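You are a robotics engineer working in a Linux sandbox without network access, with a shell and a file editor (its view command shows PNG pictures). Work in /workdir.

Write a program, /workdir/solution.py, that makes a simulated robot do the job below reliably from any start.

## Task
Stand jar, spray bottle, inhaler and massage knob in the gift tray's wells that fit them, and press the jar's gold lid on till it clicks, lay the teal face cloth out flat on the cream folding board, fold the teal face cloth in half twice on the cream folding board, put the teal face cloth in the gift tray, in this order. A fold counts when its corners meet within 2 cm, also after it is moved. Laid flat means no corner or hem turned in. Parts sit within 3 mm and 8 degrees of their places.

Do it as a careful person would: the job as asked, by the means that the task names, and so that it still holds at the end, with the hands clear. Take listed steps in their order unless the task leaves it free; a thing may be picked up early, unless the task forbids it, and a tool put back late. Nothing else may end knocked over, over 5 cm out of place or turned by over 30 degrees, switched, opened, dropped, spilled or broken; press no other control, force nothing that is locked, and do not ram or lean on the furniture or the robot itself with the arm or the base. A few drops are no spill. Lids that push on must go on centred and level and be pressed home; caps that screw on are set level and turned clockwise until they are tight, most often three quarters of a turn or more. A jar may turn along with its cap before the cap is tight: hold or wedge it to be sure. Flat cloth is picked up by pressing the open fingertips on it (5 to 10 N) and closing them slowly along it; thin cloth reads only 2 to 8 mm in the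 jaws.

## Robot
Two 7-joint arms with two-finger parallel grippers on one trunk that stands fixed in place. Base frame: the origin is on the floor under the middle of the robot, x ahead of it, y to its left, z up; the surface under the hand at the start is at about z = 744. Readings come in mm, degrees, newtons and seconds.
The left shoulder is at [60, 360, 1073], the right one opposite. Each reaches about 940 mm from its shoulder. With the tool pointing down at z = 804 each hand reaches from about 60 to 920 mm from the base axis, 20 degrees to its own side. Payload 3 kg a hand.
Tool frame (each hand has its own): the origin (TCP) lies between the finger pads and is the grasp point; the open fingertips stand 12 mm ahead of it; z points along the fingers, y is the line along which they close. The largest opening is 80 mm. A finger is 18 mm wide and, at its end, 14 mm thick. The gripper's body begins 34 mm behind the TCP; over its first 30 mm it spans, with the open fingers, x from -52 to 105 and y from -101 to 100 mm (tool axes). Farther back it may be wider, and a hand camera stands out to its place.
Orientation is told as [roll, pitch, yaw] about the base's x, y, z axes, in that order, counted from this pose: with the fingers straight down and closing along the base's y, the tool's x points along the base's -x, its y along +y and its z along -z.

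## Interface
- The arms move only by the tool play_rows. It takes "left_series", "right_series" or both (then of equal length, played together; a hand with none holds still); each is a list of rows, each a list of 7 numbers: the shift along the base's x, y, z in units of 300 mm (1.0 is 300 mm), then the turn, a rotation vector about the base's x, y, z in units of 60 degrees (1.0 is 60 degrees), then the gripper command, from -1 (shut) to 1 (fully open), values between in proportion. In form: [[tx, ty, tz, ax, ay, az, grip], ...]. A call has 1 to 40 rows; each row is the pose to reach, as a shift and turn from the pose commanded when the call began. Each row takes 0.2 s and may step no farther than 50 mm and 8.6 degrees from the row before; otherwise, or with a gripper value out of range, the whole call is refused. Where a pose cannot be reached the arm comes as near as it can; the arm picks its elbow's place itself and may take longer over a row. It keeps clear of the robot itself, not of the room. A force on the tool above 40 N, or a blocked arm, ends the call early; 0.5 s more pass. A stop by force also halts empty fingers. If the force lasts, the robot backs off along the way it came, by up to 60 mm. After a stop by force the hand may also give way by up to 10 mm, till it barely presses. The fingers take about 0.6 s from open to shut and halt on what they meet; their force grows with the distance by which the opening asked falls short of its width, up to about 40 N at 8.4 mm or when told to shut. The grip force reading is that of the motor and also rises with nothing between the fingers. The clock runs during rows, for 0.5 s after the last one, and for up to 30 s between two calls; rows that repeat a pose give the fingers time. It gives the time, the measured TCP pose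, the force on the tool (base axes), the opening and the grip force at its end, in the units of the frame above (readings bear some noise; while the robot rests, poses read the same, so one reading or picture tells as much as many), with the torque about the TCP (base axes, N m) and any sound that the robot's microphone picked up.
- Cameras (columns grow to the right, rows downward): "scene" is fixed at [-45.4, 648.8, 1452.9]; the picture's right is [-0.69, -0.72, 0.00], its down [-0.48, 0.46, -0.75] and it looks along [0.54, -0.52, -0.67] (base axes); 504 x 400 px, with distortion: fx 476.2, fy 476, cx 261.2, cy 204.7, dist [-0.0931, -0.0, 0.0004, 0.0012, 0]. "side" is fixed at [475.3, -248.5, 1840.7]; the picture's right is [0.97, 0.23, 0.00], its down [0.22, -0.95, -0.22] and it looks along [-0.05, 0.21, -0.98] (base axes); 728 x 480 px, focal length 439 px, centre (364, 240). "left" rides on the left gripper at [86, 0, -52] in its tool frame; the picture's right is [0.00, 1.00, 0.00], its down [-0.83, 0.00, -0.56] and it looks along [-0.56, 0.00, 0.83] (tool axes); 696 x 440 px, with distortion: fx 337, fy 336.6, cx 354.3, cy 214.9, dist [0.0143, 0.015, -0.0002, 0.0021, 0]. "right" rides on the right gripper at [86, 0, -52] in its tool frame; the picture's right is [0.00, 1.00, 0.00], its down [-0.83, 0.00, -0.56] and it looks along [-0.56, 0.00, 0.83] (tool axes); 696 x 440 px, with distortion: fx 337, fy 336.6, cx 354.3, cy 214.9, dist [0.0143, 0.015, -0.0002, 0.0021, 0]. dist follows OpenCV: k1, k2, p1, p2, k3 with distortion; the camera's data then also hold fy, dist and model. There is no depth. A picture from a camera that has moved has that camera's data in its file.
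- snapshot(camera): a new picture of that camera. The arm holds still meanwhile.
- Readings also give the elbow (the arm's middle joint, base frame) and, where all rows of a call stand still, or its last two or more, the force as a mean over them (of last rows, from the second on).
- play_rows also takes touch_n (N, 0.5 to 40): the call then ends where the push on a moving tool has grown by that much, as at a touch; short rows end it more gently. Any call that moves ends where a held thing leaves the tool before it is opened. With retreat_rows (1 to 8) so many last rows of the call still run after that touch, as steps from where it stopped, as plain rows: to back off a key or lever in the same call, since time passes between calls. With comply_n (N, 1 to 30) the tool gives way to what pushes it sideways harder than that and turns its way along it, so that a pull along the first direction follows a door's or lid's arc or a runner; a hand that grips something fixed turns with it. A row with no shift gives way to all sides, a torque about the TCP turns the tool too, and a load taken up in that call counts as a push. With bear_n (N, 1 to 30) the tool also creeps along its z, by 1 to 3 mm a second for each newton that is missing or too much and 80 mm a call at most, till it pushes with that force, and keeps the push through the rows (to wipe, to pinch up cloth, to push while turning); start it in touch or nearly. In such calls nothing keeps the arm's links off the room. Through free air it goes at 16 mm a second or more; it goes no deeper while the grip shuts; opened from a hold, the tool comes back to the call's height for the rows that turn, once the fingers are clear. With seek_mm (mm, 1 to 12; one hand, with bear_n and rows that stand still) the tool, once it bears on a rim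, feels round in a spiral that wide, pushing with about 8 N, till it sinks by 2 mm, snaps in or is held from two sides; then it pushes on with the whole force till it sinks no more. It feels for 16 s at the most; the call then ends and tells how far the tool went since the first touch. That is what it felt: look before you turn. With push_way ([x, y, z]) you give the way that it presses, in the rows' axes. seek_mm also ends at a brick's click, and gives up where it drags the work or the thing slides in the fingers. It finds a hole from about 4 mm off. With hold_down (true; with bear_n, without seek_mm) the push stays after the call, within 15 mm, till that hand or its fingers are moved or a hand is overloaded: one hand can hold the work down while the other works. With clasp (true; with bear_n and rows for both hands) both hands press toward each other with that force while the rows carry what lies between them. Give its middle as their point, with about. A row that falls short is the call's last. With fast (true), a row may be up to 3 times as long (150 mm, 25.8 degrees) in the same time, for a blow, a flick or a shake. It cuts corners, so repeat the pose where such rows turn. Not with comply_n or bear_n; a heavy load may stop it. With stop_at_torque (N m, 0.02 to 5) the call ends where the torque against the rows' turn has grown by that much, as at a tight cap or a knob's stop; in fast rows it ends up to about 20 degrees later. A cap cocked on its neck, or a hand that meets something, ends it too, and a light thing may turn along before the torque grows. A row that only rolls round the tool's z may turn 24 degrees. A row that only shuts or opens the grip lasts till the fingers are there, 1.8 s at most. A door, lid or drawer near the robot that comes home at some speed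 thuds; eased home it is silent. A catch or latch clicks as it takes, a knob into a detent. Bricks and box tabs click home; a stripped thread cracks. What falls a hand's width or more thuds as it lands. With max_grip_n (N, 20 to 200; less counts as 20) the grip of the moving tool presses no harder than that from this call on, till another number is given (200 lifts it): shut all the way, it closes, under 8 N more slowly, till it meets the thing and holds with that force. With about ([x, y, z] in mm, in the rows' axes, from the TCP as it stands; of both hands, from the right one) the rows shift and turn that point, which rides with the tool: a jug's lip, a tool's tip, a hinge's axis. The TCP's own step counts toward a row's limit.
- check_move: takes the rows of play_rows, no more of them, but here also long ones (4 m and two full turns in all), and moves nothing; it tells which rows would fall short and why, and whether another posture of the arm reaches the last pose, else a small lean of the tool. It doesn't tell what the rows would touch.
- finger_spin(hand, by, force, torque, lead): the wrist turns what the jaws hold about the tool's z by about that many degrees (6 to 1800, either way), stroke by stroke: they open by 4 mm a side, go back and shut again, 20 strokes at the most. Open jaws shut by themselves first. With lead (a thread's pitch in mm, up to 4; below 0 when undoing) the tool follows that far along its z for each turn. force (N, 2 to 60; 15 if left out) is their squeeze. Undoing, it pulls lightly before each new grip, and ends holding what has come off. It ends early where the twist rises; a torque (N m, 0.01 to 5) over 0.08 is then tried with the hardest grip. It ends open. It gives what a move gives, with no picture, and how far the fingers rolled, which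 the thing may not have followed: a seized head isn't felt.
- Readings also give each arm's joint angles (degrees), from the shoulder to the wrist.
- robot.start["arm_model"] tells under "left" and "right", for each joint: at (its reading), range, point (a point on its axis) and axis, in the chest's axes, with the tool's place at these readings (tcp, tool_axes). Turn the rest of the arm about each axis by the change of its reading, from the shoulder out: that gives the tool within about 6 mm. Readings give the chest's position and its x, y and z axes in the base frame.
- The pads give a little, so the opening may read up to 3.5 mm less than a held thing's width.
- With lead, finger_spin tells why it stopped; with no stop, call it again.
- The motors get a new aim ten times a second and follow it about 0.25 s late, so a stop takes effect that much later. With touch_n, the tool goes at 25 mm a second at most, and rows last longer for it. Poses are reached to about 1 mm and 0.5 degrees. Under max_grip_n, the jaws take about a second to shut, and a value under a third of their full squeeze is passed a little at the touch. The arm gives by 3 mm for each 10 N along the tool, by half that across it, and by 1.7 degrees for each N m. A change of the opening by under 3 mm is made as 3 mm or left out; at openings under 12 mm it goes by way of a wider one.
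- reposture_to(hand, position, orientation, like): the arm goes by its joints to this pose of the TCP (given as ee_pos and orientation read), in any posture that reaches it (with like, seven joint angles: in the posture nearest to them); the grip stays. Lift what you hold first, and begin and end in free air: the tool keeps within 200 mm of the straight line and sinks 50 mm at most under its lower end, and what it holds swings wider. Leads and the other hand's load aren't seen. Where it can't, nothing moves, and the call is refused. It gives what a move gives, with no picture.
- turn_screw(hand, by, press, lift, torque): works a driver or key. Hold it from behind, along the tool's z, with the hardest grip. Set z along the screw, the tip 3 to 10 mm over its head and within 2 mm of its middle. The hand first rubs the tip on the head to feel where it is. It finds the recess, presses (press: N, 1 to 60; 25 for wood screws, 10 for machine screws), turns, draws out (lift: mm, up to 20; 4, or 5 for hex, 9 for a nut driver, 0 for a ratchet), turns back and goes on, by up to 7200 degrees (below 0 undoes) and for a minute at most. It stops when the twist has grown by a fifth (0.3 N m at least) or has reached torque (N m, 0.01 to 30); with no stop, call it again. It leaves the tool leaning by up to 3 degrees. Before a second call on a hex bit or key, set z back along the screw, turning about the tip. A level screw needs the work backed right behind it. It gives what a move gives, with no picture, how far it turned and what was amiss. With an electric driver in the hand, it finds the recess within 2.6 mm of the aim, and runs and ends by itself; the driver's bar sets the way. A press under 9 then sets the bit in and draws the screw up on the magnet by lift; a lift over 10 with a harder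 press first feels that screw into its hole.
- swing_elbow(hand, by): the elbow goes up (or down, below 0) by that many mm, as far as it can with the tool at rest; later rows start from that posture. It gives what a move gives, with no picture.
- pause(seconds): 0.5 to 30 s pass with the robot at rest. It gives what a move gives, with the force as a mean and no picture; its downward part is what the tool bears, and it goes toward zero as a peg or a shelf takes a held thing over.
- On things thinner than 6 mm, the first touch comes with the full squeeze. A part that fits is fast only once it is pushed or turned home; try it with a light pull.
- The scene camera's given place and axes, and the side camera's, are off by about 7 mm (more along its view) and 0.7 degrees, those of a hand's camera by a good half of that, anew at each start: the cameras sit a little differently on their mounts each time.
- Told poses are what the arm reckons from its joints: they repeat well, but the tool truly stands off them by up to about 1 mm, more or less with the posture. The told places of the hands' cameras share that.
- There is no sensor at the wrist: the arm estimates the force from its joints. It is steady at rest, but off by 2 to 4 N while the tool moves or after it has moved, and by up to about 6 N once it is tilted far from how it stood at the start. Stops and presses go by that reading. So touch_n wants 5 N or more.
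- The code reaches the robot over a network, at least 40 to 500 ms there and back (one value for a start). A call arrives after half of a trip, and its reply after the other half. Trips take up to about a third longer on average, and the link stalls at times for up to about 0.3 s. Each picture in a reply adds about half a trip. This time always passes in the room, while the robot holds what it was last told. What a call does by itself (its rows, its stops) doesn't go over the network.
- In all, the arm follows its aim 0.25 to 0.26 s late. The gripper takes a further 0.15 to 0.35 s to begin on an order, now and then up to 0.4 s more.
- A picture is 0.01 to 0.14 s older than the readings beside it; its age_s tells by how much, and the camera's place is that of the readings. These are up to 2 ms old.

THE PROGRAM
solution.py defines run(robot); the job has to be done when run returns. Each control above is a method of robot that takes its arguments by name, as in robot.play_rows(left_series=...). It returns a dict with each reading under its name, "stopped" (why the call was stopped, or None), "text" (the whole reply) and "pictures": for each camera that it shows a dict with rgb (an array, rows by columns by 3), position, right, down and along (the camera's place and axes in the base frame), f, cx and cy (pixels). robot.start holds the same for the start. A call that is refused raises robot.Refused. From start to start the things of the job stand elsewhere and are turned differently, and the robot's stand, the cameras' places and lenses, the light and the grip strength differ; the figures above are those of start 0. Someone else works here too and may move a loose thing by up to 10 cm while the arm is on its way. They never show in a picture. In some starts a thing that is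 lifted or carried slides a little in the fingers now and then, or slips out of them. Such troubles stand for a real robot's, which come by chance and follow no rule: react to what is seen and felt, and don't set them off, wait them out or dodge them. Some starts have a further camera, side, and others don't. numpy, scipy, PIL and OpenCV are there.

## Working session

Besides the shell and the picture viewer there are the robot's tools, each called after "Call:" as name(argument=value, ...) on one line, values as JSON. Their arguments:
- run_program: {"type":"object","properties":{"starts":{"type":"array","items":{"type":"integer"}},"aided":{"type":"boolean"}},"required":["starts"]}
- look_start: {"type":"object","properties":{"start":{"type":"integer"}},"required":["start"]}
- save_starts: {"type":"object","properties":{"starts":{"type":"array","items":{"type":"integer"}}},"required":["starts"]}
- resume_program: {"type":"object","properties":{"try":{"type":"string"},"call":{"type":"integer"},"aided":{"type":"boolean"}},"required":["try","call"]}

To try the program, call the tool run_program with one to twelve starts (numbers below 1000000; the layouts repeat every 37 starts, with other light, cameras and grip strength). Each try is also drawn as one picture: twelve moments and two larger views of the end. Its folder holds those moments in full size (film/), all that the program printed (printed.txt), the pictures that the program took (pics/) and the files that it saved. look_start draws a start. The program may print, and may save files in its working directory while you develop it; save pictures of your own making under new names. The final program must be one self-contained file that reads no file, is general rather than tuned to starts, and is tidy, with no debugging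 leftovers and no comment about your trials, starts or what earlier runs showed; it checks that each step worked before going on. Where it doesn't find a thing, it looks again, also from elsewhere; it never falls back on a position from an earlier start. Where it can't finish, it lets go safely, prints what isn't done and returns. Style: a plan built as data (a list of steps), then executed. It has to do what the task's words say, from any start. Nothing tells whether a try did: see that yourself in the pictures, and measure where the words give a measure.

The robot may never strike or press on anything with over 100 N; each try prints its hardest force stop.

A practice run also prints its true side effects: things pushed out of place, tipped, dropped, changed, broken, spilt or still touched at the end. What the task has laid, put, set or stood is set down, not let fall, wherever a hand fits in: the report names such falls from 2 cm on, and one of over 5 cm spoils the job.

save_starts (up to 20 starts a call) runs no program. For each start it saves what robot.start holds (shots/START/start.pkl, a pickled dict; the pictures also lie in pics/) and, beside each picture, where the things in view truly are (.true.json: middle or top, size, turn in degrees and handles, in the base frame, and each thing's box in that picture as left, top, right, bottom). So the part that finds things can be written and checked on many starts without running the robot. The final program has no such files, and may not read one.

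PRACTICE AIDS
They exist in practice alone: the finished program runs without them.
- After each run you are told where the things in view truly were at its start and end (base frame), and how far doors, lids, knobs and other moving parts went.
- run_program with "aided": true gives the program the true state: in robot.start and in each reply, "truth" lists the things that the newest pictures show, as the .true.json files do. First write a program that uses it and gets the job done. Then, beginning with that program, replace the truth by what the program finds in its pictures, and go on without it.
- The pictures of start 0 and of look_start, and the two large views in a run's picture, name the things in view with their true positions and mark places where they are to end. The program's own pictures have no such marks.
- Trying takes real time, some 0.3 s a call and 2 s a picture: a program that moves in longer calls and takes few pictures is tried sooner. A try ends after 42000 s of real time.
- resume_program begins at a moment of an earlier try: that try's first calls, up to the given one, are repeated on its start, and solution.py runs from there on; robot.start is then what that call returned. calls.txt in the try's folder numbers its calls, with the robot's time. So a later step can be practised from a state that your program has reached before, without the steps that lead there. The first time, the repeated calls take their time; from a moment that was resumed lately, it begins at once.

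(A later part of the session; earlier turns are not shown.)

```bash
cd /workdir; cat src/65_rigid*
```

```text
# ---------------------------------------------------------------- packing the round things

TRIES = 16

# What a hand carries. In the tool frame, `held` is its stance, and `rest` the foot and axes that are to be set upright.
Load = namedtuple("Load", "hand thing held rest pattern opening")


class Packer(Worker):
    """Brings the round things to their places, by way of the board where one hand cannot do it alone."""

    def pack(self, thing):
        for _ in range(TRIES):
            if thing not in self.room.stances:
                self.search_thing(thing)
            if self.at_place(thing):
                if self.accept(thing):
                    return True
                continue
            moved, spot, grasp = self.next_transfer(thing)
            if grasp is None:
                self.nudge(thing)
            elif self.take(moved, grasp):
                if spot is None and self.arms.width(grasp.hand) < moved.grip_width + 1.5:
                    self.put_lid_on() if thing is LID else self.put_in_well()
                if self.load:
                    self.set_down(spot)
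        raise Trouble(f"the {thing.name} did not get to its place")

    def at_place(self, thing):
        stance = self.room.stances[thing]
        return stands(stance) and dist(stance.p, self.place_of(thing)) < 5

    def next_transfer(self, thing):
        """What to move next for this thing's sake: (which thing, spot on the board or None for its place, grasp or None)."""
        room = self.room
        here, goal, without = room.stances[thing], self.place_of(thing), (JAR,) if thing is LID else ()
        options = [(cost, None, take) for cost, take, _ in room.transfers(thing, here, goal, without)[:1]
                   if room.stands_level(thing, here)]
        staged = any(dist(thing.middle(here)[:2], spot[:2]) < 20 for spot in room.free_spots(thing))
        if not (options and (staged or options[0][0] < 70)):
            for spot in room.free_spots(thing):
                there = room.transfers(thing, here, spot) if dist(here.p, spot) > 20 or not stands(here) else []
                onward = there and room.transfers(thing, upright(spot), goal, without)
                if onward:
                    options.append((there[0][0] + onward[0][0] + 40, spot, there[0][1]))
                    if there[0][2].cost + onward[0][1].cost < 60:
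                        break
        if not stands(here) and not (staged and options):
            for spot in room.free_spots(thing)[:3]:
                options += [(cost + 250, spot, take) for cost, take, _ in room.transfers(thing, here, spot, laying=True)[:1]]
        if min(options, key=first, default=[math.inf])[0] > 450:
            for spot, laying in itertools.product(room.free_spots(thing)[:2], (False,) if stands(here) else (False, True)):
                options += [(cost + 250 + 100 * laying, spot, take) for cost, take, _ in room.transfers(thing, here, spot, (), laying, True)[:1]]
        _, spot, take = min(options, key=first, default=(0, None, None))
        if take and take.cost < 100:
            return thing, spot, take
        neighbours = [t for t in room.stances if t is not thing and t not in self.placed and dist(room.stances[t].p, here.p) < 170]
        for other in sorted(neighbours, key=lambda t: dist(room.stances[t].p, here.p)):
            eased = min((g.cost for hand in HANDS for g in room.grasps(hand, thing, here, [other] if take else neighbours)), default=math.inf)
            if eased < (take.cost - 50 if take else math.inf):
                for aside in reversed(room.free_spots(other)):
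                    for _, taking, putting in room.transfers(other, room.stances[other], aside)[:1]:
                        if dist(aside, here.p) > 170 and putting.cost < 60:
                            return other, aside, taking
        return thing, spot, take

    def nudge(self, thing):
        """Push a thing that no hand can take toward the open board, with shut fingers."""
        push = self.room.pushing(thing)
        if push is None:
            raise Trouble(f"no hand finds room to move the {thing.name}")
        _, hand, start, end = push
        self.room.failures.append(Grasp(0, hand, start, 0, 0))
        if not (self.travel(hand, shifted(start, 70 * UP), 0.0) or self.arms.go(hand, start, touch_n=9)):
            self.arms.go(hand, end, touch_n=9)
        self.arms.go(hand, shifted(self.arms.pose(hand), 80 * UP))
        self.search_thing(thing)

    def take(self, thing, grasp):
        """Grip the thing. Returns whether it is in the hand."""
        arms, room, (_, hand, pose, width, opening) = self.arms, self.room, grasp
        expected = room.stances[thing]
        rise = thing.hull(expected)[:, 2].max() - pose.p[2] + FINGERTIP + 8
        above = shifted(pose, (rise + 25) * UP)
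        stop = self.travel(hand, above, opening)
        view = arms.look(hand)
        self.note_things(view)
        seen = self.note_thing(view, thing)
        if not seen:
            self.search_thing(thing)
        stance = room.stances[thing]
        if dist(stance.p, expected.p) > 8 or stance.R[:, 2] @ expected.R[:, 2] < 0.99:
            return False
        if not seen:
            stop = self.travel(hand, above, opening)
        height = (pose.p - expected.p) @ expected.R[:, 2]
        pose = shifted(pose, stance.p - expected.p + height * (stance.R - expected.R)[:, 2])
        if not (stop or arms.go(hand, shifted(pose, rise * UP)) or arms.go(hand, pose, touch_n=9)):
            arms.grip(hand, 0.0)
            if -5 < arms.width(hand) - width < 8:
                view, across_jaws, axis = arms.look(hand), pose.R[:, 1], stance.R[:, 2]
                skew = wrap(math.degrees(math.asin(np.clip(axis @ across_jaws, -1, 1))), 90)
                R = turn(np.cross(across_jaws, axis), skew) @ stance.R
                stance = fit_outline([view], thing, Pose(thing.middle(stance) - thing.height / 2 * R[:, 2], R), reaches=(4.0, 2.0))
                held = relative(view.hand, stance)
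                self.load = Load(hand, thing, held, held, Pattern(view, thing, stance), opening)
                del room.stances[thing]
                return True
            arms.grip(hand, opening)
        room.failures.append(grasp)
        arms.go(hand, shifted(arms.pose(hand), (rise + 25) * UP))
        return False

    def load_stance(self):
        return absolute(self.arms.pose(self.load.hand), self.load.held)

    def carry(self, base, height, without=()):
        """Bring the load to that height over `base` and look at it. Returns the picture, or None."""
        hand, thing, held, rest, _, opening = self.load
        put = self.room.putting(hand, rest, base, opening, without)
        if put.cost == math.inf:
            return None
        stop = self.travel(hand, holding_pose(rest, put.yaw, base + height * UP), 0.0, load=thing.hull(held), step=32.0)
        view = self.look_at_load()
        return None if stop else view

    def look_at_load(self):
        """A picture, by which a load that has slid is measured anew; None if it is lost."""
        hand, thing, held, rest, pattern, _ = self.load
        if self.arms.dropped(hand):
            self.let_go()
            self.search_thing(thing)
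            return None
        view = self.arms.look(hand)
        drop = pattern.drop(view, self.load_stance())
        log('inhand', thing.name, drop) #DBG
        if abs(drop) > 1.5:
            slid = -drop * held.R[:, 2]
            self.load = self.load._replace(held=shifted(held, slid), rest=shifted(rest, slid))
        thing.shadow(view, self.load_stance(), view.hidden)
        return view

    def let_go(self, stance=None):
        """Open the jaws a little and rise clear of the load, which is to be left at that stance."""
        arms, (hand, thing, *_, opening) = self.arms, self.load
        stance = self.room.stances[thing] = stance or self.load_stance()
        self.load = None
        arms.grip(hand, opening - 4)
        here = arms.pose(hand)
        arms.go(hand, Pose(at_height(here.p, max(thing.hull(stance)[:, 2].max(), here.p[2] - 20) + FINGERTIP + 30), here.R))

    def lower(self, base, beyond):
        """Bring the load's foot to just over `base`, and on down till it touches."""
        arms, hand, rest = self.arms, self.load.hand, self.load.rest
        yaw = angles_of(arms.pose(hand).R)[0]
        heights = [h for h in (20, 5) if h < absolute(arms.pose(hand), rest).p[2] - base[2] or h == 5]
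        if arms.go(hand, *(holding_pose(rest, yaw, base + h * UP) for h in heights)) is None:
            arms.go(hand, holding_pose(rest, yaw, base - beyond * UP), touch_n=6)

    def feel_in(self, mouth, depth):
        """Lower the load over or into a mouth, trying places round it while it meets the rim. Returns whether it went."""
        arms, hand = self.arms, self.load.hand
        for offset in at_height([(0, 0), *2.5 * ring(6)[[0, 3, 1, 4, 2, 5]]], 0):
            self.lower(mouth + offset, depth + 4)
            log('depth', self.load_stance().p - mouth + depth * UP) #DBG
            if arms.dropped(hand):
                return True
            if self.load_stance().p[2] > mouth[2] - 3.5:
                self.look_at_load()
            if self.load_stance().p[2] < mouth[2] - 3.5:
                return True
            arms.go(hand, shifted(arms.pose(hand), 7 * UP))
        arms.go(hand, shifted(arms.pose(hand), 30 * UP))
        return False

    def set_down(self, spot=None):
        """Stand the load on the board: on that spot, else on the first that will do; failing that, lay it there."""
        thing = self.load.thing
        for laying, base in itertools.product((False, True), ([] if spot is None else [spot]) + self.room.free_spots(thing)):
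            if laying:
                self.load = self.load._replace(rest=on_its_side(thing, self.load.held))
            if self.carry(base, 25):
                self.lower(base, 10)
                self.let_go(upright(base))
                if laying:
                    self.search_thing(thing)
            if self.load is None:
                return
        raise Trouble(f"the {thing.name} could not be set down")

    def find_tray_again(self):
        """Look from higher up for a tray that is no longer where it was."""
        hand, thing, held = self.load[:3]
        self.follow(hand, self.room.viewpoint(hand, at_height(self.room.tray.middle, RIM_Z), 330) or PARK[hand], 0.0,
                    load=thing.hull(held), step=32.0)
        view = self.look_at_load()
        return view is not None and self.note_tray(view)

    def over_place(self, height, aim, without=()):
        """Carry the load over its place, which `aim` measures in a picture. Returns that place, or None."""
        thing = self.load.thing
        for _ in range(3):
            expected = self.place_of(thing)
            view = self.carry(expected, height, without)
            if view is None:
                return None
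            place = aim(view)
            if place is not None and dist(place, expected) < 8:
                return place
            if place is None and not self.find_tray_again():
                return None
        return None

    def put_in_well(self):
        thing = self.load.thing
        well = self.over_place(70, lambda view: self.place_of(thing) if self.note_tray(view, thing.name) else None)
        if well is not None and self.feel_in(at_height(well, INSERT_Z), INSERT_Z - well[2]):
            self.let_go(upright(well))

    def seat_on_jar(self, view):
        jar = fit_outline([view], JAR, self.room.stances[JAR], lowest=INSERT_Z + 2)
        return jar.p + LID_SEAT * UP if edge_match(view, JAR, jar, INSERT_Z + 2) > 0.7 else None

    def put_lid_on(self):
        arms, hand = self.arms, self.load.hand
        seat = self.over_place(60, self.seat_on_jar, (JAR,))
        arms.sounds.clear()
        if seat is not None and self.feel_in(seat + (JAR.height - LID_SEAT) * UP, JAR.height - LID_SEAT + 2):
            if not arms.dropped(hand):
                arms.press(hand, 12, 6)
            self.let_go(upright(self.place_of(LID)))

    def press_lid(self):
        """Bear on the lid's middle with shut fingers till it clicks."""
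        arms, room = self.arms, self.room
        for _ in range(3):
            lid = room.stances[LID]
            ways = [(grasp.cost + dist(arms.pose(hand).p, lid.p) / 30, hand, grasp.pose.R)
                    for hand in HANDS for grasp in room.grasps(hand, LID, lid)]
            if "snap" in arms.sounds or not ways:
                break
            _, hand, R = min(ways, key=first)
            offset = LID.height * UP - R @ (9 * np.clip(-angles_of(R)[1] / 5, -1, 1), 0, FINGERTIP)
            self.travel(hand, Pose(lid.p + offset + 45 * UP, R), 60.0)
            view = arms.look(hand)
            with self.hiding(view, LID):
                seen = confirm(view, LID, lid)[1]
            log('lid seen', seen and seen.p - lid.p) #DBG
            if seen is None or dist(seen.p, lid.p) > 6:
                if not self.accept(LID):
                    return False
                seen = lid = room.stances[LID]
                self.travel(hand, Pose(lid.p + offset + 45 * UP, R), 60.0)
            on_top = Pose(at_height((seen.p + lid.p) / 2, lid.p[2]) + offset, R)
            arms.go(hand, shifted(on_top, 25 * UP), shifted(on_top, 7 * UP), opening=0.0)
            arms.go(hand, shifted(on_top, -3 * UP), touch_n=8)
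            arms.press(hand, 30, 8)
            if "snap" not in arms.sounds:
                arms.go(hand, shifted(arms.pose(hand), -9 * UP), step=1.5, ease=False)
            arms.go(hand, shifted(on_top, 50 * UP))
        if "snap" not in arms.sounds:
            print("No click was heard from the lid.")
        return True

    def sits_home(self, view, thing):
        place = self.place_of(thing)
        with self.hiding(view, thing):
            stance = fit_outline([view], thing, upright(place), lowest=INSERT_Z + 2)
            edges = edge_match(view, thing, stance, INSERT_Z + 2)
            tinted = tint_match(view, thing, stance) if place[2] + thing.tinted[1] > RIM_Z else 1.0
        log('home', thing.name, stance.p - place, round(edges, 2), round(tinted, 2)) #DBG
        return edges > 0.7 and tinted > 0.4 and dist(stance.p, place) < 4.5

    def accept(self, thing):
        """Check in two pictures, aslant and from above, that the thing is at its place; if not, find out where it is."""
        place = self.place_of(thing)
        hands = sorted(HANDS, key=lambda hand: dist(self.arms.pose(hand).p, place))
        self.placed.add(thing)
        self.room.stances[thing] = upright(place)
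        votes = [self.sits_home(self.arms.look(hands[0]), thing)]
        for yaw, aslant in ((0, 0), (-SIDE[hands[0]] * 60, 25), (0, 25)):
            view = self.view_of(self.place_of(thing), 240, hands, yaw, aslant)
            votes.append(self.sits_home(view, thing) or self.note_tray(view) and self.sits_home(view, thing))
            if sum(votes) == 2:
                return True
        self.placed.discard(thing)
        self.search_thing(thing)
        return False

    def see_tray(self):
        """Look down on the tray's wells and bring its place up to date. Returns the picture."""
        for _ in range(2):
            wells = at_height(self.room.tray.point((0, INSERT_FROM)), RIM_Z)
            view = self.view_of(wells, 260, self.nearest_hands(wells))
            if self.note_tray(view) and self.room.tray.covers(wells):
                break
            with contextlib.suppress(Trouble):
                self.search(self.note_tray, wells[:2] - self.room.board, "gift tray")
        return view

    def check_things(self):
        view = self.see_tray()
        return all(self.sits_home(view, thing) or self.accept(thing) for thing in THINGS[1:])

    def empty_hands(self):
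        """Set down what is still held."""
        with contextlib.suppress(Trouble):
            if self.load:
                self.set_down()
        if self.load:
            pose = self.arms.pose(self.load.hand)
            self.arms.go(self.load.hand, Pose(at_height(pose.p, TABLE_Z + FINGERTIP), pose.R), touch_n=6)
            self.let_go()
```

```bash
cd /workdir; sed -n 1,90p runs/029_start28/log.txt | cut -c1-230
```

```text
> survey
#1 [1.7 +4s] 5  L [479.8, 400.3, 1129.6] [-0.1, 12.0, -0.2] w80.2 g0.0 F[-0.6, 0.6, -1.3] J[-1, -17, -4, 126, -2, 83, -4] R [479.2, -99.5, 1130.1] [-0.2, 11.9, 0.0] w80.2 g0.1 F[-1.4, -1.0, -1.8] J[22, -5, 7, 114, 6, 82, 28] 
#2 look left ([[562.0, 432.0, 743.0], [500.0, 326.0, 743.0], [450.0, 259.0, 745.0], [444.0, 460.0, 773.0]], 0.34, 796.0)
#3 look right ([[562.0, 432.0, 743.0], [500.0, 326.0, 743.0], [450.0, 259.0, 745.0], [444.0, 460.0, 773.0]], 0.34, 796.0)
#4 [4.9 +6s] 8  L [330.2, 559.5, 1100.6] [0.1, -0.1, 0.3] w80.2 g0.0 F[-1.2, 1.3, -0.1] J[-14, -43, -20, 151, -14, 71, -23] 
#5 [7.4 +6s] 8  R [650.4, 26.5, 993.8] [0.3, 22.2, 0.2] w80.2 g0.1 F[0.0, 0.0, -1.3] J[26, 51, 8, 51, 5, 97, 32] 
#6 look right ([[562.0, 432.0, 743.0], [500.0, 326.0, 743.0], [450.0, 259.0, 745.0], [444.0, 460.0, 773.0]], 0.34, 796.0)
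#7 [10.5 +7s] 10  R [619.5, 28.0, 945.0] [-0.2, 12.2, 54.8] w80.2 g0.0 F[0.7, 0.5, -0.4] J[26, 38, 12, 80, -12, 74, -13] 
#8 look right ([[562.0, 432.0, 743.0], [500.0, 326.0, 743.0], [450.0, 259.0, 745.0], [444.0, 460.0, 773.0]], 0.34, 796.0)
#9 [15.3 +9s] 17  R [330.3, -480.5, 1099.8] [0.1, -0.1, 0.3] w80.2 g0.2 F[-0.3, -0.1, -0.3] J[-9, -50, -12, 156, -10, 73, -15] 
#10 [19.6 +12s] 18  L [650.6, 26.8, 993.4] [0.0, 22.0, -0.2] w80.2 g0.1 F[-1.7, 1.3, -1.8] J[18, 43, 13, 66, 2, 92, 29] 
#11 look left ([[562.0, 432.0, 743.0], [500.0, 326.0, 743.0], [450.0, 259.0, 745.0], [444.0, 460.0, 773.0]], 0.34, 796.0)
#12 [22.9 +8s] 11  L [639.9, -3.0, 934.0] [0.2, 22.2, -55.0] w80.2 g0.0 F[-1.6, 0.6, 0.2] J[25, 48, 16, 65, -18, 90, -14] 
#13 look left ([[562.0, 432.0, 743.0], [500.0, 326.0, 743.0], [450.0, 259.0, 745.0], [444.0, 460.0, 773.0]], 0.34, 796.0)
> note_tray View
< note_tray True
#14 [27.9 +13s] 12  L [577.3, 366.2, 1059.0] [-0.4, 21.8, -0.2] w80.2 g0.0 F[-2.0, 2.4, -0.8] J[-2, 9, 2, 106, 0, 87, -1] 
#15 look left ([[562.0, 432.0, 743.0], [500.0, 326.0, 743.0], [450.0, 259.0, 745.0], [444.0, 460.0, 773.0]], 0.34, 796.0)
< survey True
> pack jar
> next_transfer jar
< next_transfer (jar, None, G(17,left,[-30. -32.],w37/53))
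> take jar G(17,left,[-30. -32.],w37/53)
#16 [32.4 +11s] 13  L [757.1, 291.2, 823.2] [0.0, -32.1, -29.7] w52.8 g0.0 F[0.7, -0.6, -1.7] J[-15, 43, 23, 110, 19, 1, -50] 
#17 look left ([[562.0, 432.0, 743.0], [500.0, 326.0, 743.0], [450.0, 259.0, 745.0], [444.0, 460.0, 773.0]], 0.34, 796.0)
#18 [34.1 +4s] 2  L [757.3, 290.0, 797.9] [-0.1, -32.0, -30.2] w52.8 g0.1 F[-0.2, 1.8, -1.4] J[-16, 47, 24, 108, 18, 0, -51] 
#19 [35.3 +4s] 1 {'touch_n': 9} L [756.7, 290.9, 786.4] [-0.2, -31.9, -29.6] w52.8 g0.0 F[0.5, 2.9, -2.8] J[-15, 48, 24, 108, 18, -1, -51] 
#20 [37.1 +7s] 1  L [756.9, 290.3, 785.4] [-0.2, -31.9, -29.6] w37.2 g21.4 F[-0.6, 2.3, -2.1] J[-15, 48, 24, 108, 18, -1, -51] 
#21 look left ([[562.0, 432.0, 743.0], [500.0, 326.0, 743.0], [450.0, 259.0, 745.0], [444.0, 460.0, 773.0]], 0.34, 796.0)
< take True
> put_in_well
> carry [ 682.1 -216.9  744. ] 70 ()
#22 [42.4 +20s] 20  L [680.7, -216.1, 860.1] [0.1, -31.6, -70.2] w37.2 g22.1 F[-1.3, 1.3, -0.7] J[31, 61, 16, 66, 6, 27, -40] 
#23 look left ([[562.0, 432.0, 743.0], [500.0, 326.0, 743.0], [450.0, 259.0, 745.0], [444.0, 460.0, 773.0]], 0.34, 796.0)
inhand jar 0.5
< carry View
> note_tray View jar
< note_tray True
> feel_in [ 681.3 -215.2  760.2] 16.20
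#24 [44.2 +6s] 3  L [681.1, -213.3, 810.6] [0.2, -32.2, -70.2] w37.2 g22.0 F[-1.1, 1.7, -1.0] J[31, 67, 17, 64, 6, 24, -41] 
#25 [45.7 +6s] 2 {'touch_n': 6} L [681.4, -213.7, 804.1] [0.4, -32.4, -70.3] w37.2 g21.8 F[-0.7, 1.7, -1.9] J[31, 68, 17, 63, 6, 23, -42] stopped in row 2 (left hand): the force on the tool changed by as much as was asked; the com
depth [ 1.2  0.3 14.7]
#26 look left ([[562.0, 432.0, 743.0], [500.0, 326.0, 743.0], [450.0, 259.0, 745.0], [444.0, 460.0, 773.0]], 0.34, 796.0)
inhand jar -1.5
#27 [47.0 +5s] 1  L [681.0, -214.2, 811.3] [0.3, -31.8, -70.2] w37.2 g21.9 F[-0.2, 1.7, -1.5] J[31, 67, 17, 63, 6, 24, -41] 
#28 [48.0 +4s] 1  L [683.4, -213.3, 810.3] [-0.3, -31.9, -69.9] w37.2 g22.3 F[0.2, 1.1, 0.7] J[31, 67, 17, 62, 6, 25, -41] 
#29 [49.5 +7s] 2 {'touch_n': 6} L [683.4, -214.0, 802.4] [-0.4, -31.9, -70.4] w37.2 g21.5 F[0.1, 2.1, -1.0] J[31, 69, 18, 61, 6, 25, -42] stopped in row 2 (left hand): the force on the tool changed by as much as was asked; the com
depth [ 2.5  0.2 13. ]
#30 look left ([[562.0, 432.0, 743.0], [500.0, 326.0, 743.0], [450.0, 259.0, 745.0], [444.0, 460.0, 773.0]], 0.34, 796.0)
inhand jar -3.0
#31 [50.9 +3s] 1  L [683.3, -214.2, 810.5] [-0.3, -31.9, -70.5] w37.2 g22.7 F[1.1, 1.4, -1.3] J[31, 68, 18, 62, 6, 25, -42] 
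#32 [51.8 +4s] 1  L [677.9, -213.6, 807.2] [0.3, -32.3, -70.3] w37.2 g21.7 F[0.0, 0.2, -2.0] J[31, 67, 17, 65, 6, 23, -41] 
#33 [53.1 +6s] 2 {'touch_n': 6} L [679.5, -214.0, 804.8] [0.2, -32.4, -70.3] w37.2 g22.2 F[0.5, 0.6, -2.5] J[31, 67, 18, 64, 6, 23, -42] stopped in row 1 (left hand): the force on the tool changed by as much as was asked; the comm
depth [-0.9 -0.1 18.4]
#34 look left ([[562.0, 432.0, 743.0], [500.0, 326.0, 743.0], [450.0, 259.0, 745.0], [444.0, 460.0, 773.0]], 0.34, 796.0)
inhand jar -1.0
#35 [54.4 +4s] 1  L [678.1, -213.6, 811.7] [0.2, -31.9, -70.3] w37.2 g22.1 F[1.3, 0.2, -2.7] J[31, 66, 17, 65, 6, 24, -41] 
#36 [55.4 +3s] 1  L [682.2, -212.5, 807.7] [0.2, -31.9, -70.3] w37.2 g21.7 F[-0.2, 0.9, -1.8] J[31, 67, 17, 63, 6, 24, -41] 
#37 [56.8 +5s] 2 {'touch_n': 6} L [681.7, -212.3, 800.9] [-0.2, -31.9, -70.5] w37.2 g21.5 F[1.0, 2.6, -0.7] J[30, 68, 18, 62, 6, 24, -42] stopped in row 2 (left hand): the force on the tool changed by as much as was asked; the com
depth [ 0.9  1.9 14.5]
#38 look left ([[562.0, 432.0, 743.0], [500.0, 326.0, 743.0], [450.0, 259.0, 745.0], [444.0, 460.0, 773.0]], 0.34, 796.0)
inhand jar -2.0
#39 [58.2 +4s] 1  L [681.7, -212.7, 808.2] [-0.2, -32.0, -70.5] w37.2 g21.8 F[-0.6, 1.8, -0.7] J[30, 67, 18, 63, 6, 24, -42] 
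#40 [59.1 +4s] 1  L [680.0, -215.8, 805.9] [-0.2, -31.9, -70.5] w37.2 g21.8 F[-1.4, 1.7, -1.2] J[31, 68, 18, 62, 6, 24, -42] 
#41 [60.6 +5s] 2 {'touch_n': 6} L [679.6, -216.8, 798.4] [0.1, -32.0, -70.6] w37.6 g21.9 F[-1.3, 1.7, -2.0] J[31, 69, 18, 62, 6, 24, -42] stopped in row 2 (left hand): the force on the tool changed by as much as was asked; the com
depth [-1.  -2.6 14. ]
#42 look left ([[562.0, 432.0, 743.0], [500.0, 326.0, 743.0], [450.0, 259.0, 745.0], [444.0, 460.0, 773.0]], 0.34, 796.0)
inhand jar -3.0
#43 [62.0 +4s] 1  L [679.0, -215.9, 805.1] [0.1, -32.0, -70.6] w37.6 g21.8 F[-0.8, 1.1, -1.2] J[31, 68, 18, 63, 6, 24, -41] 
#44 [62.9 +3s] 1  L [680.5, -212.6, 802.9] [0.1, -32.1, -70.6] w37.6 g22.4 F[-1.0, 1.3, -1.1] J[30, 68, 18, 63, 6, 24, -42] 
#45 [64.3 +5s] 2 {'touch_n': 6} L [679.5, -212.6, 796.5] [0.1, -32.0, -70.6] w37.2 g21.9 F[-0.4, -0.6, -2.2] J[30, 68, 18, 63, 6, 23, -42] stopped in row 2 (left hand): the force on the tool changed by as much as was asked; the co
depth [-1.1  1.6 15.1]
#46 look left ([[562.0, 432.0, 743.0], [500.0, 326.0, 743.0], [450.0, 259.0, 745.0], [444.0, 460.0, 773.0]], 0.34, 796.0)
inhand jar -1.5
#47 [65.8 +3s] 1  L [679.6, -212.6, 804.3] [0.0, -31.5, -70.6] w37.2 g22.3 F[-0.1, 0.6, -1.2] J[31, 68, 17, 63, 5, 24, -41] 
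#48 [66.7 +3s] 1  L [682.0, -216.0, 802.3] [0.1, -32.0, -70.6] w37.2 g21.8 F[-0.3, 1.4, -1.6] J[31, 69, 18, 62, 5, 24, -42] 
#49 [68.2 +6s] 2 {'touch_n': 6} L [681.9, -216.5, 794.9] [0.1, -32.0, -70.7] w37.2 g22.2 F[-0.2, 1.1, -0.8] J[31, 70, 18, 60, 5, 24, -42] stopped in row 2 (left hand): the force on the tool changed by as much as was asked; the com
depth [ 1.3 -2.3 13.5]
#50 look left ([[562.0, 432.0, 743.0], [500.0, 326.0, 743.0], [450.0, 259.0, 745.0], [444.0, 460.0, 773.0]], 0.34, 796.0)
inhand jar 6.0
< feel_in True
#51 [69.9 +4s] 1  L [681.9, -216.5, 794.9] [0.1, -32.0, -70.7] w49.4 g0.1 F[0.0, 0.8, -0.9] J[31, 70, 18, 60, 5, 24, -42] 
#52 [71.0 +3s] 2  L [682.3, -216.5, 823.7] [0.1, -32.0, -70.6] w49.4 g0.0 F[-0.5, 1.6, -0.7] J[30, 66, 18, 63, 5, 25, -41] 
< put_in_well None
> accept jar
#53 look left ([[562.0, 432.0, 743.0], [500.0, 326.0, 743.0], [450.0, 259.0, 745.0], [444.0, 460.0, 773.0]], 0.34, 796.0)
home jar [ 2.2 -2.9  0. ] 0.36 0.0
#54 [72.5 +2s] 1  L [681.7, -216.2, 839.7] [0.1, -32.0, -70.6] w49.4 g0.1 F[-0.2, 0.6, -1.4] J[30, 64, 18, 65, 5, 26, -40] 
#55 [75.7 +7s] 12  L [606.5, -214.7, 944.6] [-0.1, -7.8, 0.4] w80.2 g0.0 F[0.1, 1.1, -1.3] J[56, 52, -14, 60, 6, 63, 46] 
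#56 look left ([[562.0, 432.0, 743.0], [500.0, 326.0, 743.0], [450.0, 259.0, 745.0], [444.0, 460.0, 773.0]], 0.34, 796.0)
```

```bash
cd /workdir; sed -n 290,400p runs/029_start28/log.txt | cut -c1-230
```

```text
#157 [257.1 +5s] 11  R [702.3, -349.8, 914.7] [-0.1, 12.1, 0.0] w79.8 g0.1 F[-1.7, 0.0, -0.5] J[-2, 33, 3, 93, -2, 66, 2] 
#158 look right ([[562.0, 432.0, 743.0], [500.0, 326.0, 743.0], [450.0, 259.0, 745.0], [444.0, 460.0, 773.0]], 0.34, 796.0)
home massage knob [-0.4  0.7  0. ] 1.0 1.0
< accept True
< pack True
> pack gold lid
> next_transfer gold lid
< next_transfer (gold lid, None, G(40,left,[-10. -25.],w44/60))
> take gold lid G(40,left,[-10. -25.],w44/60)
#159 [261.7 +7s] 16  R [330.0, -479.7, 1100.6] [0.1, 0.0, 0.0] w79.8 g0.0 F[0.2, -0.5, -0.6] J[-14, -49, -8, 156, -6, 73, -18] 
#160 [265.5 +7s] 15  L [680.5, 293.4, 801.1] [-0.1, -25.2, -10.1] w60.0 g0.1 F[0.2, 0.5, -0.5] J[1, 35, 4, 125, -2, -5, -4] 
#161 look left ([[562.0, 432.0, 743.0], [500.0, 326.0, 743.0], [450.0, 259.0, 745.0], [444.0, 460.0, 773.0]], 0.34, 796.0)
#162 [267.2 +3s] 2  L [679.1, 294.0, 775.9] [0.2, -24.8, -10.0] w60.0 g0.0 F[1.4, 0.3, -1.4] J[2, 39, 3, 124, -1, -7, -4] 
#163 [268.5 +2s] 1 {'touch_n': 9} L [679.4, 294.4, 761.7] [0.2, -24.8, -9.9] w60.0 g0.0 F[-0.1, 1.6, 0.4] J[2, 41, 3, 123, -1, -8, -4] 
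#164 [270.3 +4s] 1  L [679.4, 294.3, 761.8] [-0.1, -25.2, -9.8] w43.3 g21.7 F[0.6, 1.7, -1.0] J[2, 41, 4, 123, -2, -9, -4] 
#165 look left ([[562.0, 432.0, 743.0], [500.0, 326.0, 743.0], [450.0, 259.0, 745.0], [444.0, 460.0, 773.0]], 0.34, 796.0)
< take True
> put_lid_on
> carry [ 678.2 -208.4  774. ] 60 (jar)
#166 [275.7 +15s] 20  L [678.4, -208.7, 856.1] [0.2, -25.4, -50.1] w43.3 g22.1 F[-1.4, 1.3, -0.5] J[36, 59, 9, 67, -7, 29, -6] 
#167 look left ([[562.0, 432.0, 743.0], [500.0, 326.0, 743.0], [450.0, 259.0, 745.0], [444.0, 460.0, 773.0]], 0.34, 796.0)
inhand gold lid 0.5
< carry View
> seat_on_jar View
< seat_on_jar [ 679.4 -209.   774. ]
> feel_in [ 679.4 -209.   782. ] 10.00
#168 [277.6 +5s] 3  L [680.0, -209.8, 808.9] [-0.2, -24.8, -49.8] w43.3 g21.7 F[-2.5, 2.1, 0.2] J[37, 66, 9, 62, -7, 28, -6] 
#169 [278.8 +5s] 1 {'touch_n': 6} L [680.0, -210.0, 807.9] [-0.2, -25.0, -50.1] w43.3 g21.8 F[-0.3, 1.2, -0.9] J[36, 66, 9, 62, -7, 28, -7] stopped in row 1 (left hand): the force on the tool changed by as much as was asked; the c
depth [ 0.1 -0.4 14.1]
#170 look left ([[562.0, 432.0, 743.0], [500.0, 326.0, 743.0], [450.0, 259.0, 745.0], [444.0, 460.0, 773.0]], 0.34, 796.0)
inhand gold lid -2.5
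#171 [280.2 +4s] 1  L [680.2, -209.3, 814.6] [-0.1, -25.0, -50.2] w43.3 g22.0 F[0.6, 1.5, -1.6] J[36, 65, 9, 63, -7, 28, -7] 
#172 [281.4 +4s] 1  L [681.8, -210.5, 807.3] [-0.3, -25.0, -50.2] w43.3 g21.9 F[-3.1, 0.2, 1.1] J[36, 66, 9, 61, -6, 28, -7] 
#173 [282.6 +5s] 1 {'touch_n': 6} L [682.3, -210.2, 807.4] [-0.2, -25.0, -50.2] w43.3 g21.8 F[-0.6, -0.6, -0.4] J[36, 66, 9, 61, -7, 28, -7] stopped in row 1 (left hand): the force on the tool changed by as much as was asked; the 
depth [ 2.4 -0.6 16.1]
#174 look left ([[562.0, 432.0, 743.0], [500.0, 326.0, 743.0], [450.0, 259.0, 745.0], [444.0, 460.0, 773.0]], 0.34, 796.0)
inhand gold lid -0.5
#175 [284.2 +5s] 1  L [681.8, -210.0, 813.7] [-0.1, -25.0, -50.2] w43.3 g21.7 F[0.5, 0.7, -1.5] J[36, 66, 9, 62, -7, 28, -7] 
#176 [285.1 +4s] 1  L [678.0, -209.7, 807.5] [0.0, -25.2, -50.2] w43.3 g22.0 F[0.0, 0.2, -1.0] J[36, 65, 9, 63, -7, 27, -6] 
#177 [286.3 +6s] 1 {'touch_n': 6} L [678.3, -209.9, 807.2] [-0.1, -25.2, -50.2] w43.3 g22.6 F[-0.7, 1.0, -0.2] J[36, 66, 9, 63, -7, 27, -6] stopped in row 1 (left hand): the force on the tool changed by as much as was asked; the c
depth [-1.5 -0.3 15.9]
#178 look left ([[562.0, 432.0, 743.0], [500.0, 326.0, 743.0], [450.0, 259.0, 745.0], [444.0, 460.0, 773.0]], 0.34, 796.0)
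inhand gold lid -0.5
#179 [287.7 +4s] 1  L [677.7, -209.2, 814.7] [-0.1, -25.2, -50.2] w43.3 g22.5 F[1.2, 1.1, -0.4] J[36, 64, 9, 64, -7, 27, -6] 
#180 [288.6 +3s] 1  L [680.9, -208.4, 807.5] [-0.2, -25.2, -50.1] w43.3 g21.9 F[-0.6, 0.2, 0.7] J[36, 66, 9, 63, -7, 27, -7] 
#181 [289.8 +6s] 1 {'touch_n': 6} L [681.1, -208.2, 807.6] [-0.1, -25.3, -50.2] w43.3 g22.1 F[0.5, -1.0, -0.1] J[36, 66, 9, 63, -7, 27, -7] stopped in row 1 (left hand): the force on the tool changed by as much as was asked; the c
depth [ 1.3  1.4 16.3]
#182 look left ([[562.0, 432.0, 743.0], [500.0, 326.0, 743.0], [450.0, 259.0, 745.0], [444.0, 460.0, 773.0]], 0.34, 796.0)
inhand gold lid -1.0
#183 [291.2 +4s] 1  L [680.7, -207.8, 813.4] [-0.1, -25.1, -50.2] w43.3 g22.6 F[-0.7, 1.2, -1.3] J[36, 65, 9, 63, -7, 27, -7] 
#184 [292.3 +4s] 1  L [679.2, -211.8, 807.5] [0.5, -25.4, -50.5] w43.3 g22.0 F[0.3, 0.9, -0.6] J[37, 66, 8, 62, -7, 27, -6] 
#185 [293.5 +6s] 1 {'touch_n': 6} L [679.0, -212.2, 806.2] [0.4, -25.3, -50.4] w43.3 g21.6 F[0.2, 2.2, -0.7] J[37, 66, 8, 62, -7, 27, -6] stopped in row 1 (left hand): the force on the tool changed by as much as was asked; the com
depth [-0.7 -2.6 14.9]
#186 look left ([[562.0, 432.0, 743.0], [500.0, 326.0, 743.0], [450.0, 259.0, 745.0], [444.0, 460.0, 773.0]], 0.34, 796.0)
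inhand gold lid -1.5
#187 [294.8 +4s] 1  L [679.3, -211.9, 812.3] [0.5, -25.3, -50.4] w43.3 g22.0 F[-1.1, 0.3, -1.9] J[37, 65, 8, 63, -7, 27, -6] 
#188 [295.8 +5s] 1  L [677.9, -207.9, 808.3] [-0.1, -25.3, -50.2] w43.3 g22.2 F[0.9, 0.2, -0.8] J[36, 65, 9, 64, -7, 26, -6] 
#189 [297.0 +7s] 2 {'touch_n': 6} L [678.2, -208.0, 807.2] [-0.2, -25.4, -50.1] w43.3 g22.6 F[0.7, -0.4, 0.3] J[36, 65, 9, 64, -7, 26, -7] stopped in row 1 (left hand): the force on the tool changed by as much as was asked; the co
depth [-1.6  1.5 15.9]
#190 look left ([[562.0, 432.0, 743.0], [500.0, 326.0, 743.0], [450.0, 259.0, 745.0], [444.0, 460.0, 773.0]], 0.34, 796.0)
inhand gold lid 0.0
#191 [298.4 +4s] 1  L [678.4, -207.1, 814.4] [-0.3, -25.3, -50.1] w43.3 g21.7 F[0.0, 1.4, -1.5] J[36, 64, 9, 65, -7, 27, -7] 
#192 [299.3 +4s] 1  L [680.2, -212.2, 806.2] [0.2, -25.2, -50.4] w43.3 g21.8 F[0.4, 0.6, -0.6] J[37, 66, 9, 62, -7, 28, -6] 
#193 [300.5 +6s] 1 {'touch_n': 6} L [680.6, -212.7, 806.4] [0.2, -25.3, -50.3] w43.3 g21.6 F[-1.3, 0.6, 0.0] J[37, 67, 9, 61, -7, 28, -6] stopped in row 1 (left hand): the force on the tool changed by as much as was asked; the com
depth [ 0.8 -3.1 15.1]
#194 look left ([[562.0, 432.0, 743.0], [500.0, 326.0, 743.0], [450.0, 259.0, 745.0], [444.0, 460.0, 773.0]], 0.34, 796.0)
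inhand gold lid -1.5
#195 [301.8 +6s] 1  L [680.8, -211.8, 812.8] [0.2, -25.2, -50.3] w43.3 g22.1 F[1.0, 1.7, -2.0] J[37, 66, 9, 62, -7, 28, -6] 
#196 [303.0 +5s] 2  L [680.8, -212.1, 842.8] [0.2, -25.2, -50.3] w43.3 g21.3 F[-0.6, 0.4, -1.8] J[36, 62, 9, 64, -7, 30, -6] 
< feel_in False
< put_lid_on None
> set_down None
> carry [492.3  25.5 744. ] 25
#197 [306.1 +12s] 12  L [492.9, 25.3, 788.4] [-0.1, -25.0, -40.0] w43.3 g21.4 F[-0.9, -0.1, 0.0] J[36, 31, 0, 139, -6, -15, 2] 
#198 look left ([[562.0, 432.0, 743.0], [500.0, 326.0, 743.0], [450.0, 259.0, 745.0], [444.0, 460.0, 773.0]], 0.34, 796.0)
inhand gold lid -2.0
< carry View
#199 [307.7 +5s] 2  L [492.4, 25.1, 766.7] [0.2, -25.6, -40.2] w43.3 g22.2 F[-1.0, -0.3, 1.2] J[37, 35, 0, 138, -6, -18, 2] 
#200 [308.9 +5s] 1 {'touch_n': 6} L [492.6, 24.8, 765.2] [0.1, -25.5, -40.0] w43.3 g22.0 F[-0.5, 0.8, 0.7] J[37, 35, -1, 138, -5, -18, 2] stopped in row 1 (left hand): the force on the tool changed by as much as was asked; the com
#201 [310.4 +4s] 1  L [493.1, 24.4, 765.3] [0.1, -25.5, -40.0] w56.2 g0.0 F[-0.7, 1.2, -0.5] J[37, 35, 0, 138, -5, -18, 2] 
#202 [311.5 +3s] 2  L [492.2, 24.6, 802.1] [0.1, -25.5, -40.0] w56.2 g0.0 F[1.5, 0.7, -1.9] J[36, 28, 0, 140, -6, -14, 2] 
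< set_down None
> next_transfer gold lid
< next_transfer (gold lid, None, G(26,right,[40.  0.],w44/60))
> take gold lid G(26,right,[40.  0.],w44/60)
#203 [312.9 +3s] 1  L [492.7, 24.8, 817.6] [0.1, -25.5, -39.9] w56.2 g0.1 F[0.7, 0.4, -2.4] J[36, 26, 0, 141, -6, -12, 2] 
#204 [317.0 +9s] 17  L [329.4, 559.9, 1099.4] [-0.2, 0.2, 0.1] w80.2 g0.0 F[-0.3, 0.3, 0.5] J[-29, -40, -7, 151, -5, 69, -32] 
#205 [321.2 +8s] 17  R [492.4, 25.7, 805.0] [-0.2, 0.1, 39.8] w59.7 g0.0 F[-0.4, -0.1, 0.7] J[23, 32, 18, 120, -19, 31, 15] 
#206 look right ([[562.0, 432.0, 743.0], [500.0, 326.0, 743.0], [450.0, 259.0, 745.0], [444.0, 460.0, 773.0]], 0.34, 796.0)
#207 [322.8 +3s] 2  R [495.2, 24.3, 780.2] [0.3, -0.1, 40.4] w59.7 g0.1 F[-0.4, -1.4, 0.7] J[23, 35, 17, 119, -20, 29, 14] 
#208 [324.2 +3s] 1 {'touch_n': 9} R [494.6, 24.8, 762.7] [-0.2, 0.1, 39.8] w59.7 g0.0 F[-0.7, 0.2, 0.4] J[25, 38, 15, 118, -21, 28, 16] 
#209 [326.0 +5s] 1  R [494.7, 24.6, 762.7] [-0.2, 0.1, 39.8] w43.3 g22.0 F[-0.6, 0.0, 0.3] J[25, 38, 15, 118, -21, 28, 16] 
#210 look right ([[562.0, 432.0, 743.0], [500.0, 326.0, 743.0], [450.0, 259.0, 745.0], [444.0, 460.0, 773.0]], 0.34, 796.0)
< take True
> put_lid_on
> carry [ 678.2 -208.4  774. ] 60 (jar)
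#211 [329.7 +14s] 12  R [678.5, -208.2, 852.6] [-0.1, 0.1, 59.8] w43.3 g21.8 F[-1.2, -1.6, -1.2] J[-5, 34, 20, 107, -17, 42, -35] 
#212 look right ([[562.0, 432.0, 743.0], [500.0, 326.0, 743.0], [450.0, 259.0, 745.0], [444.0, 460.0, 773.0]], 0.34, 796.0)
inhand gold lid 0.0
< carry View
> seat_on_jar View
< seat_on_jar [ 680.2 -205.8  774. ]
> feel_in [ 680.2 -205.8  782. ] 10.00
#213 [331.5 +6s] 3  R [680.2, -205.1, 806.5] [0.2, 0.0, 60.2] w43.3 g21.7 F[-1.5, -0.9, 2.3] J[-3, 39, 18, 106, -19, 38, -34] 
#214 [332.7 +6s] 1 {'touch_n': 6} R [680.5, -205.1, 804.8] [0.1, 0.0, 60.2] w43.3 g21.8 F[-0.3, -0.7, 0.0] J[-3, 40, 18, 106, -19, 38, -34] stopped in row 1 (right hand): the force on the tool changed by as much as was asked; the 
depth [-0.2  0.4 14.1]
#215 look right ([[562.0, 432.0, 743.0], [500.0, 326.0, 743.0], [450.0, 259.0, 745.0], [444.0, 460.0, 773.0]], 0.34, 796.0)
inhand gold lid -1.0
#216 [334.0 +5s] 1  R [680.6, -205.3, 811.3] [0.1, 0.0, 60.2] w43.3 g22.0 F[-0.2, -0.5, -1.5] J[-4, 39, 18, 106, -18, 38, -35] 
#217 [335.0 +4s] 1  R [683.1, -205.0, 806.2] [0.1, 0.0, 60.2] w43.3 g21.6 F[-1.1, -0.4, -0.7] J[-3, 40, 18, 105, -19, 38, -34] 
#218 [336.2 +6s] 1 {'touch_n': 6} R [682.8, -205.2, 804.4] [0.1, 0.0, 60.2] w43.3 g21.7 F[-1.0, -0.7, -1.1] J[-3, 40, 18, 105, -19, 38, -34] stopped in row 1 (right hand): the force on the tool changed by as much as was asked; the
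```

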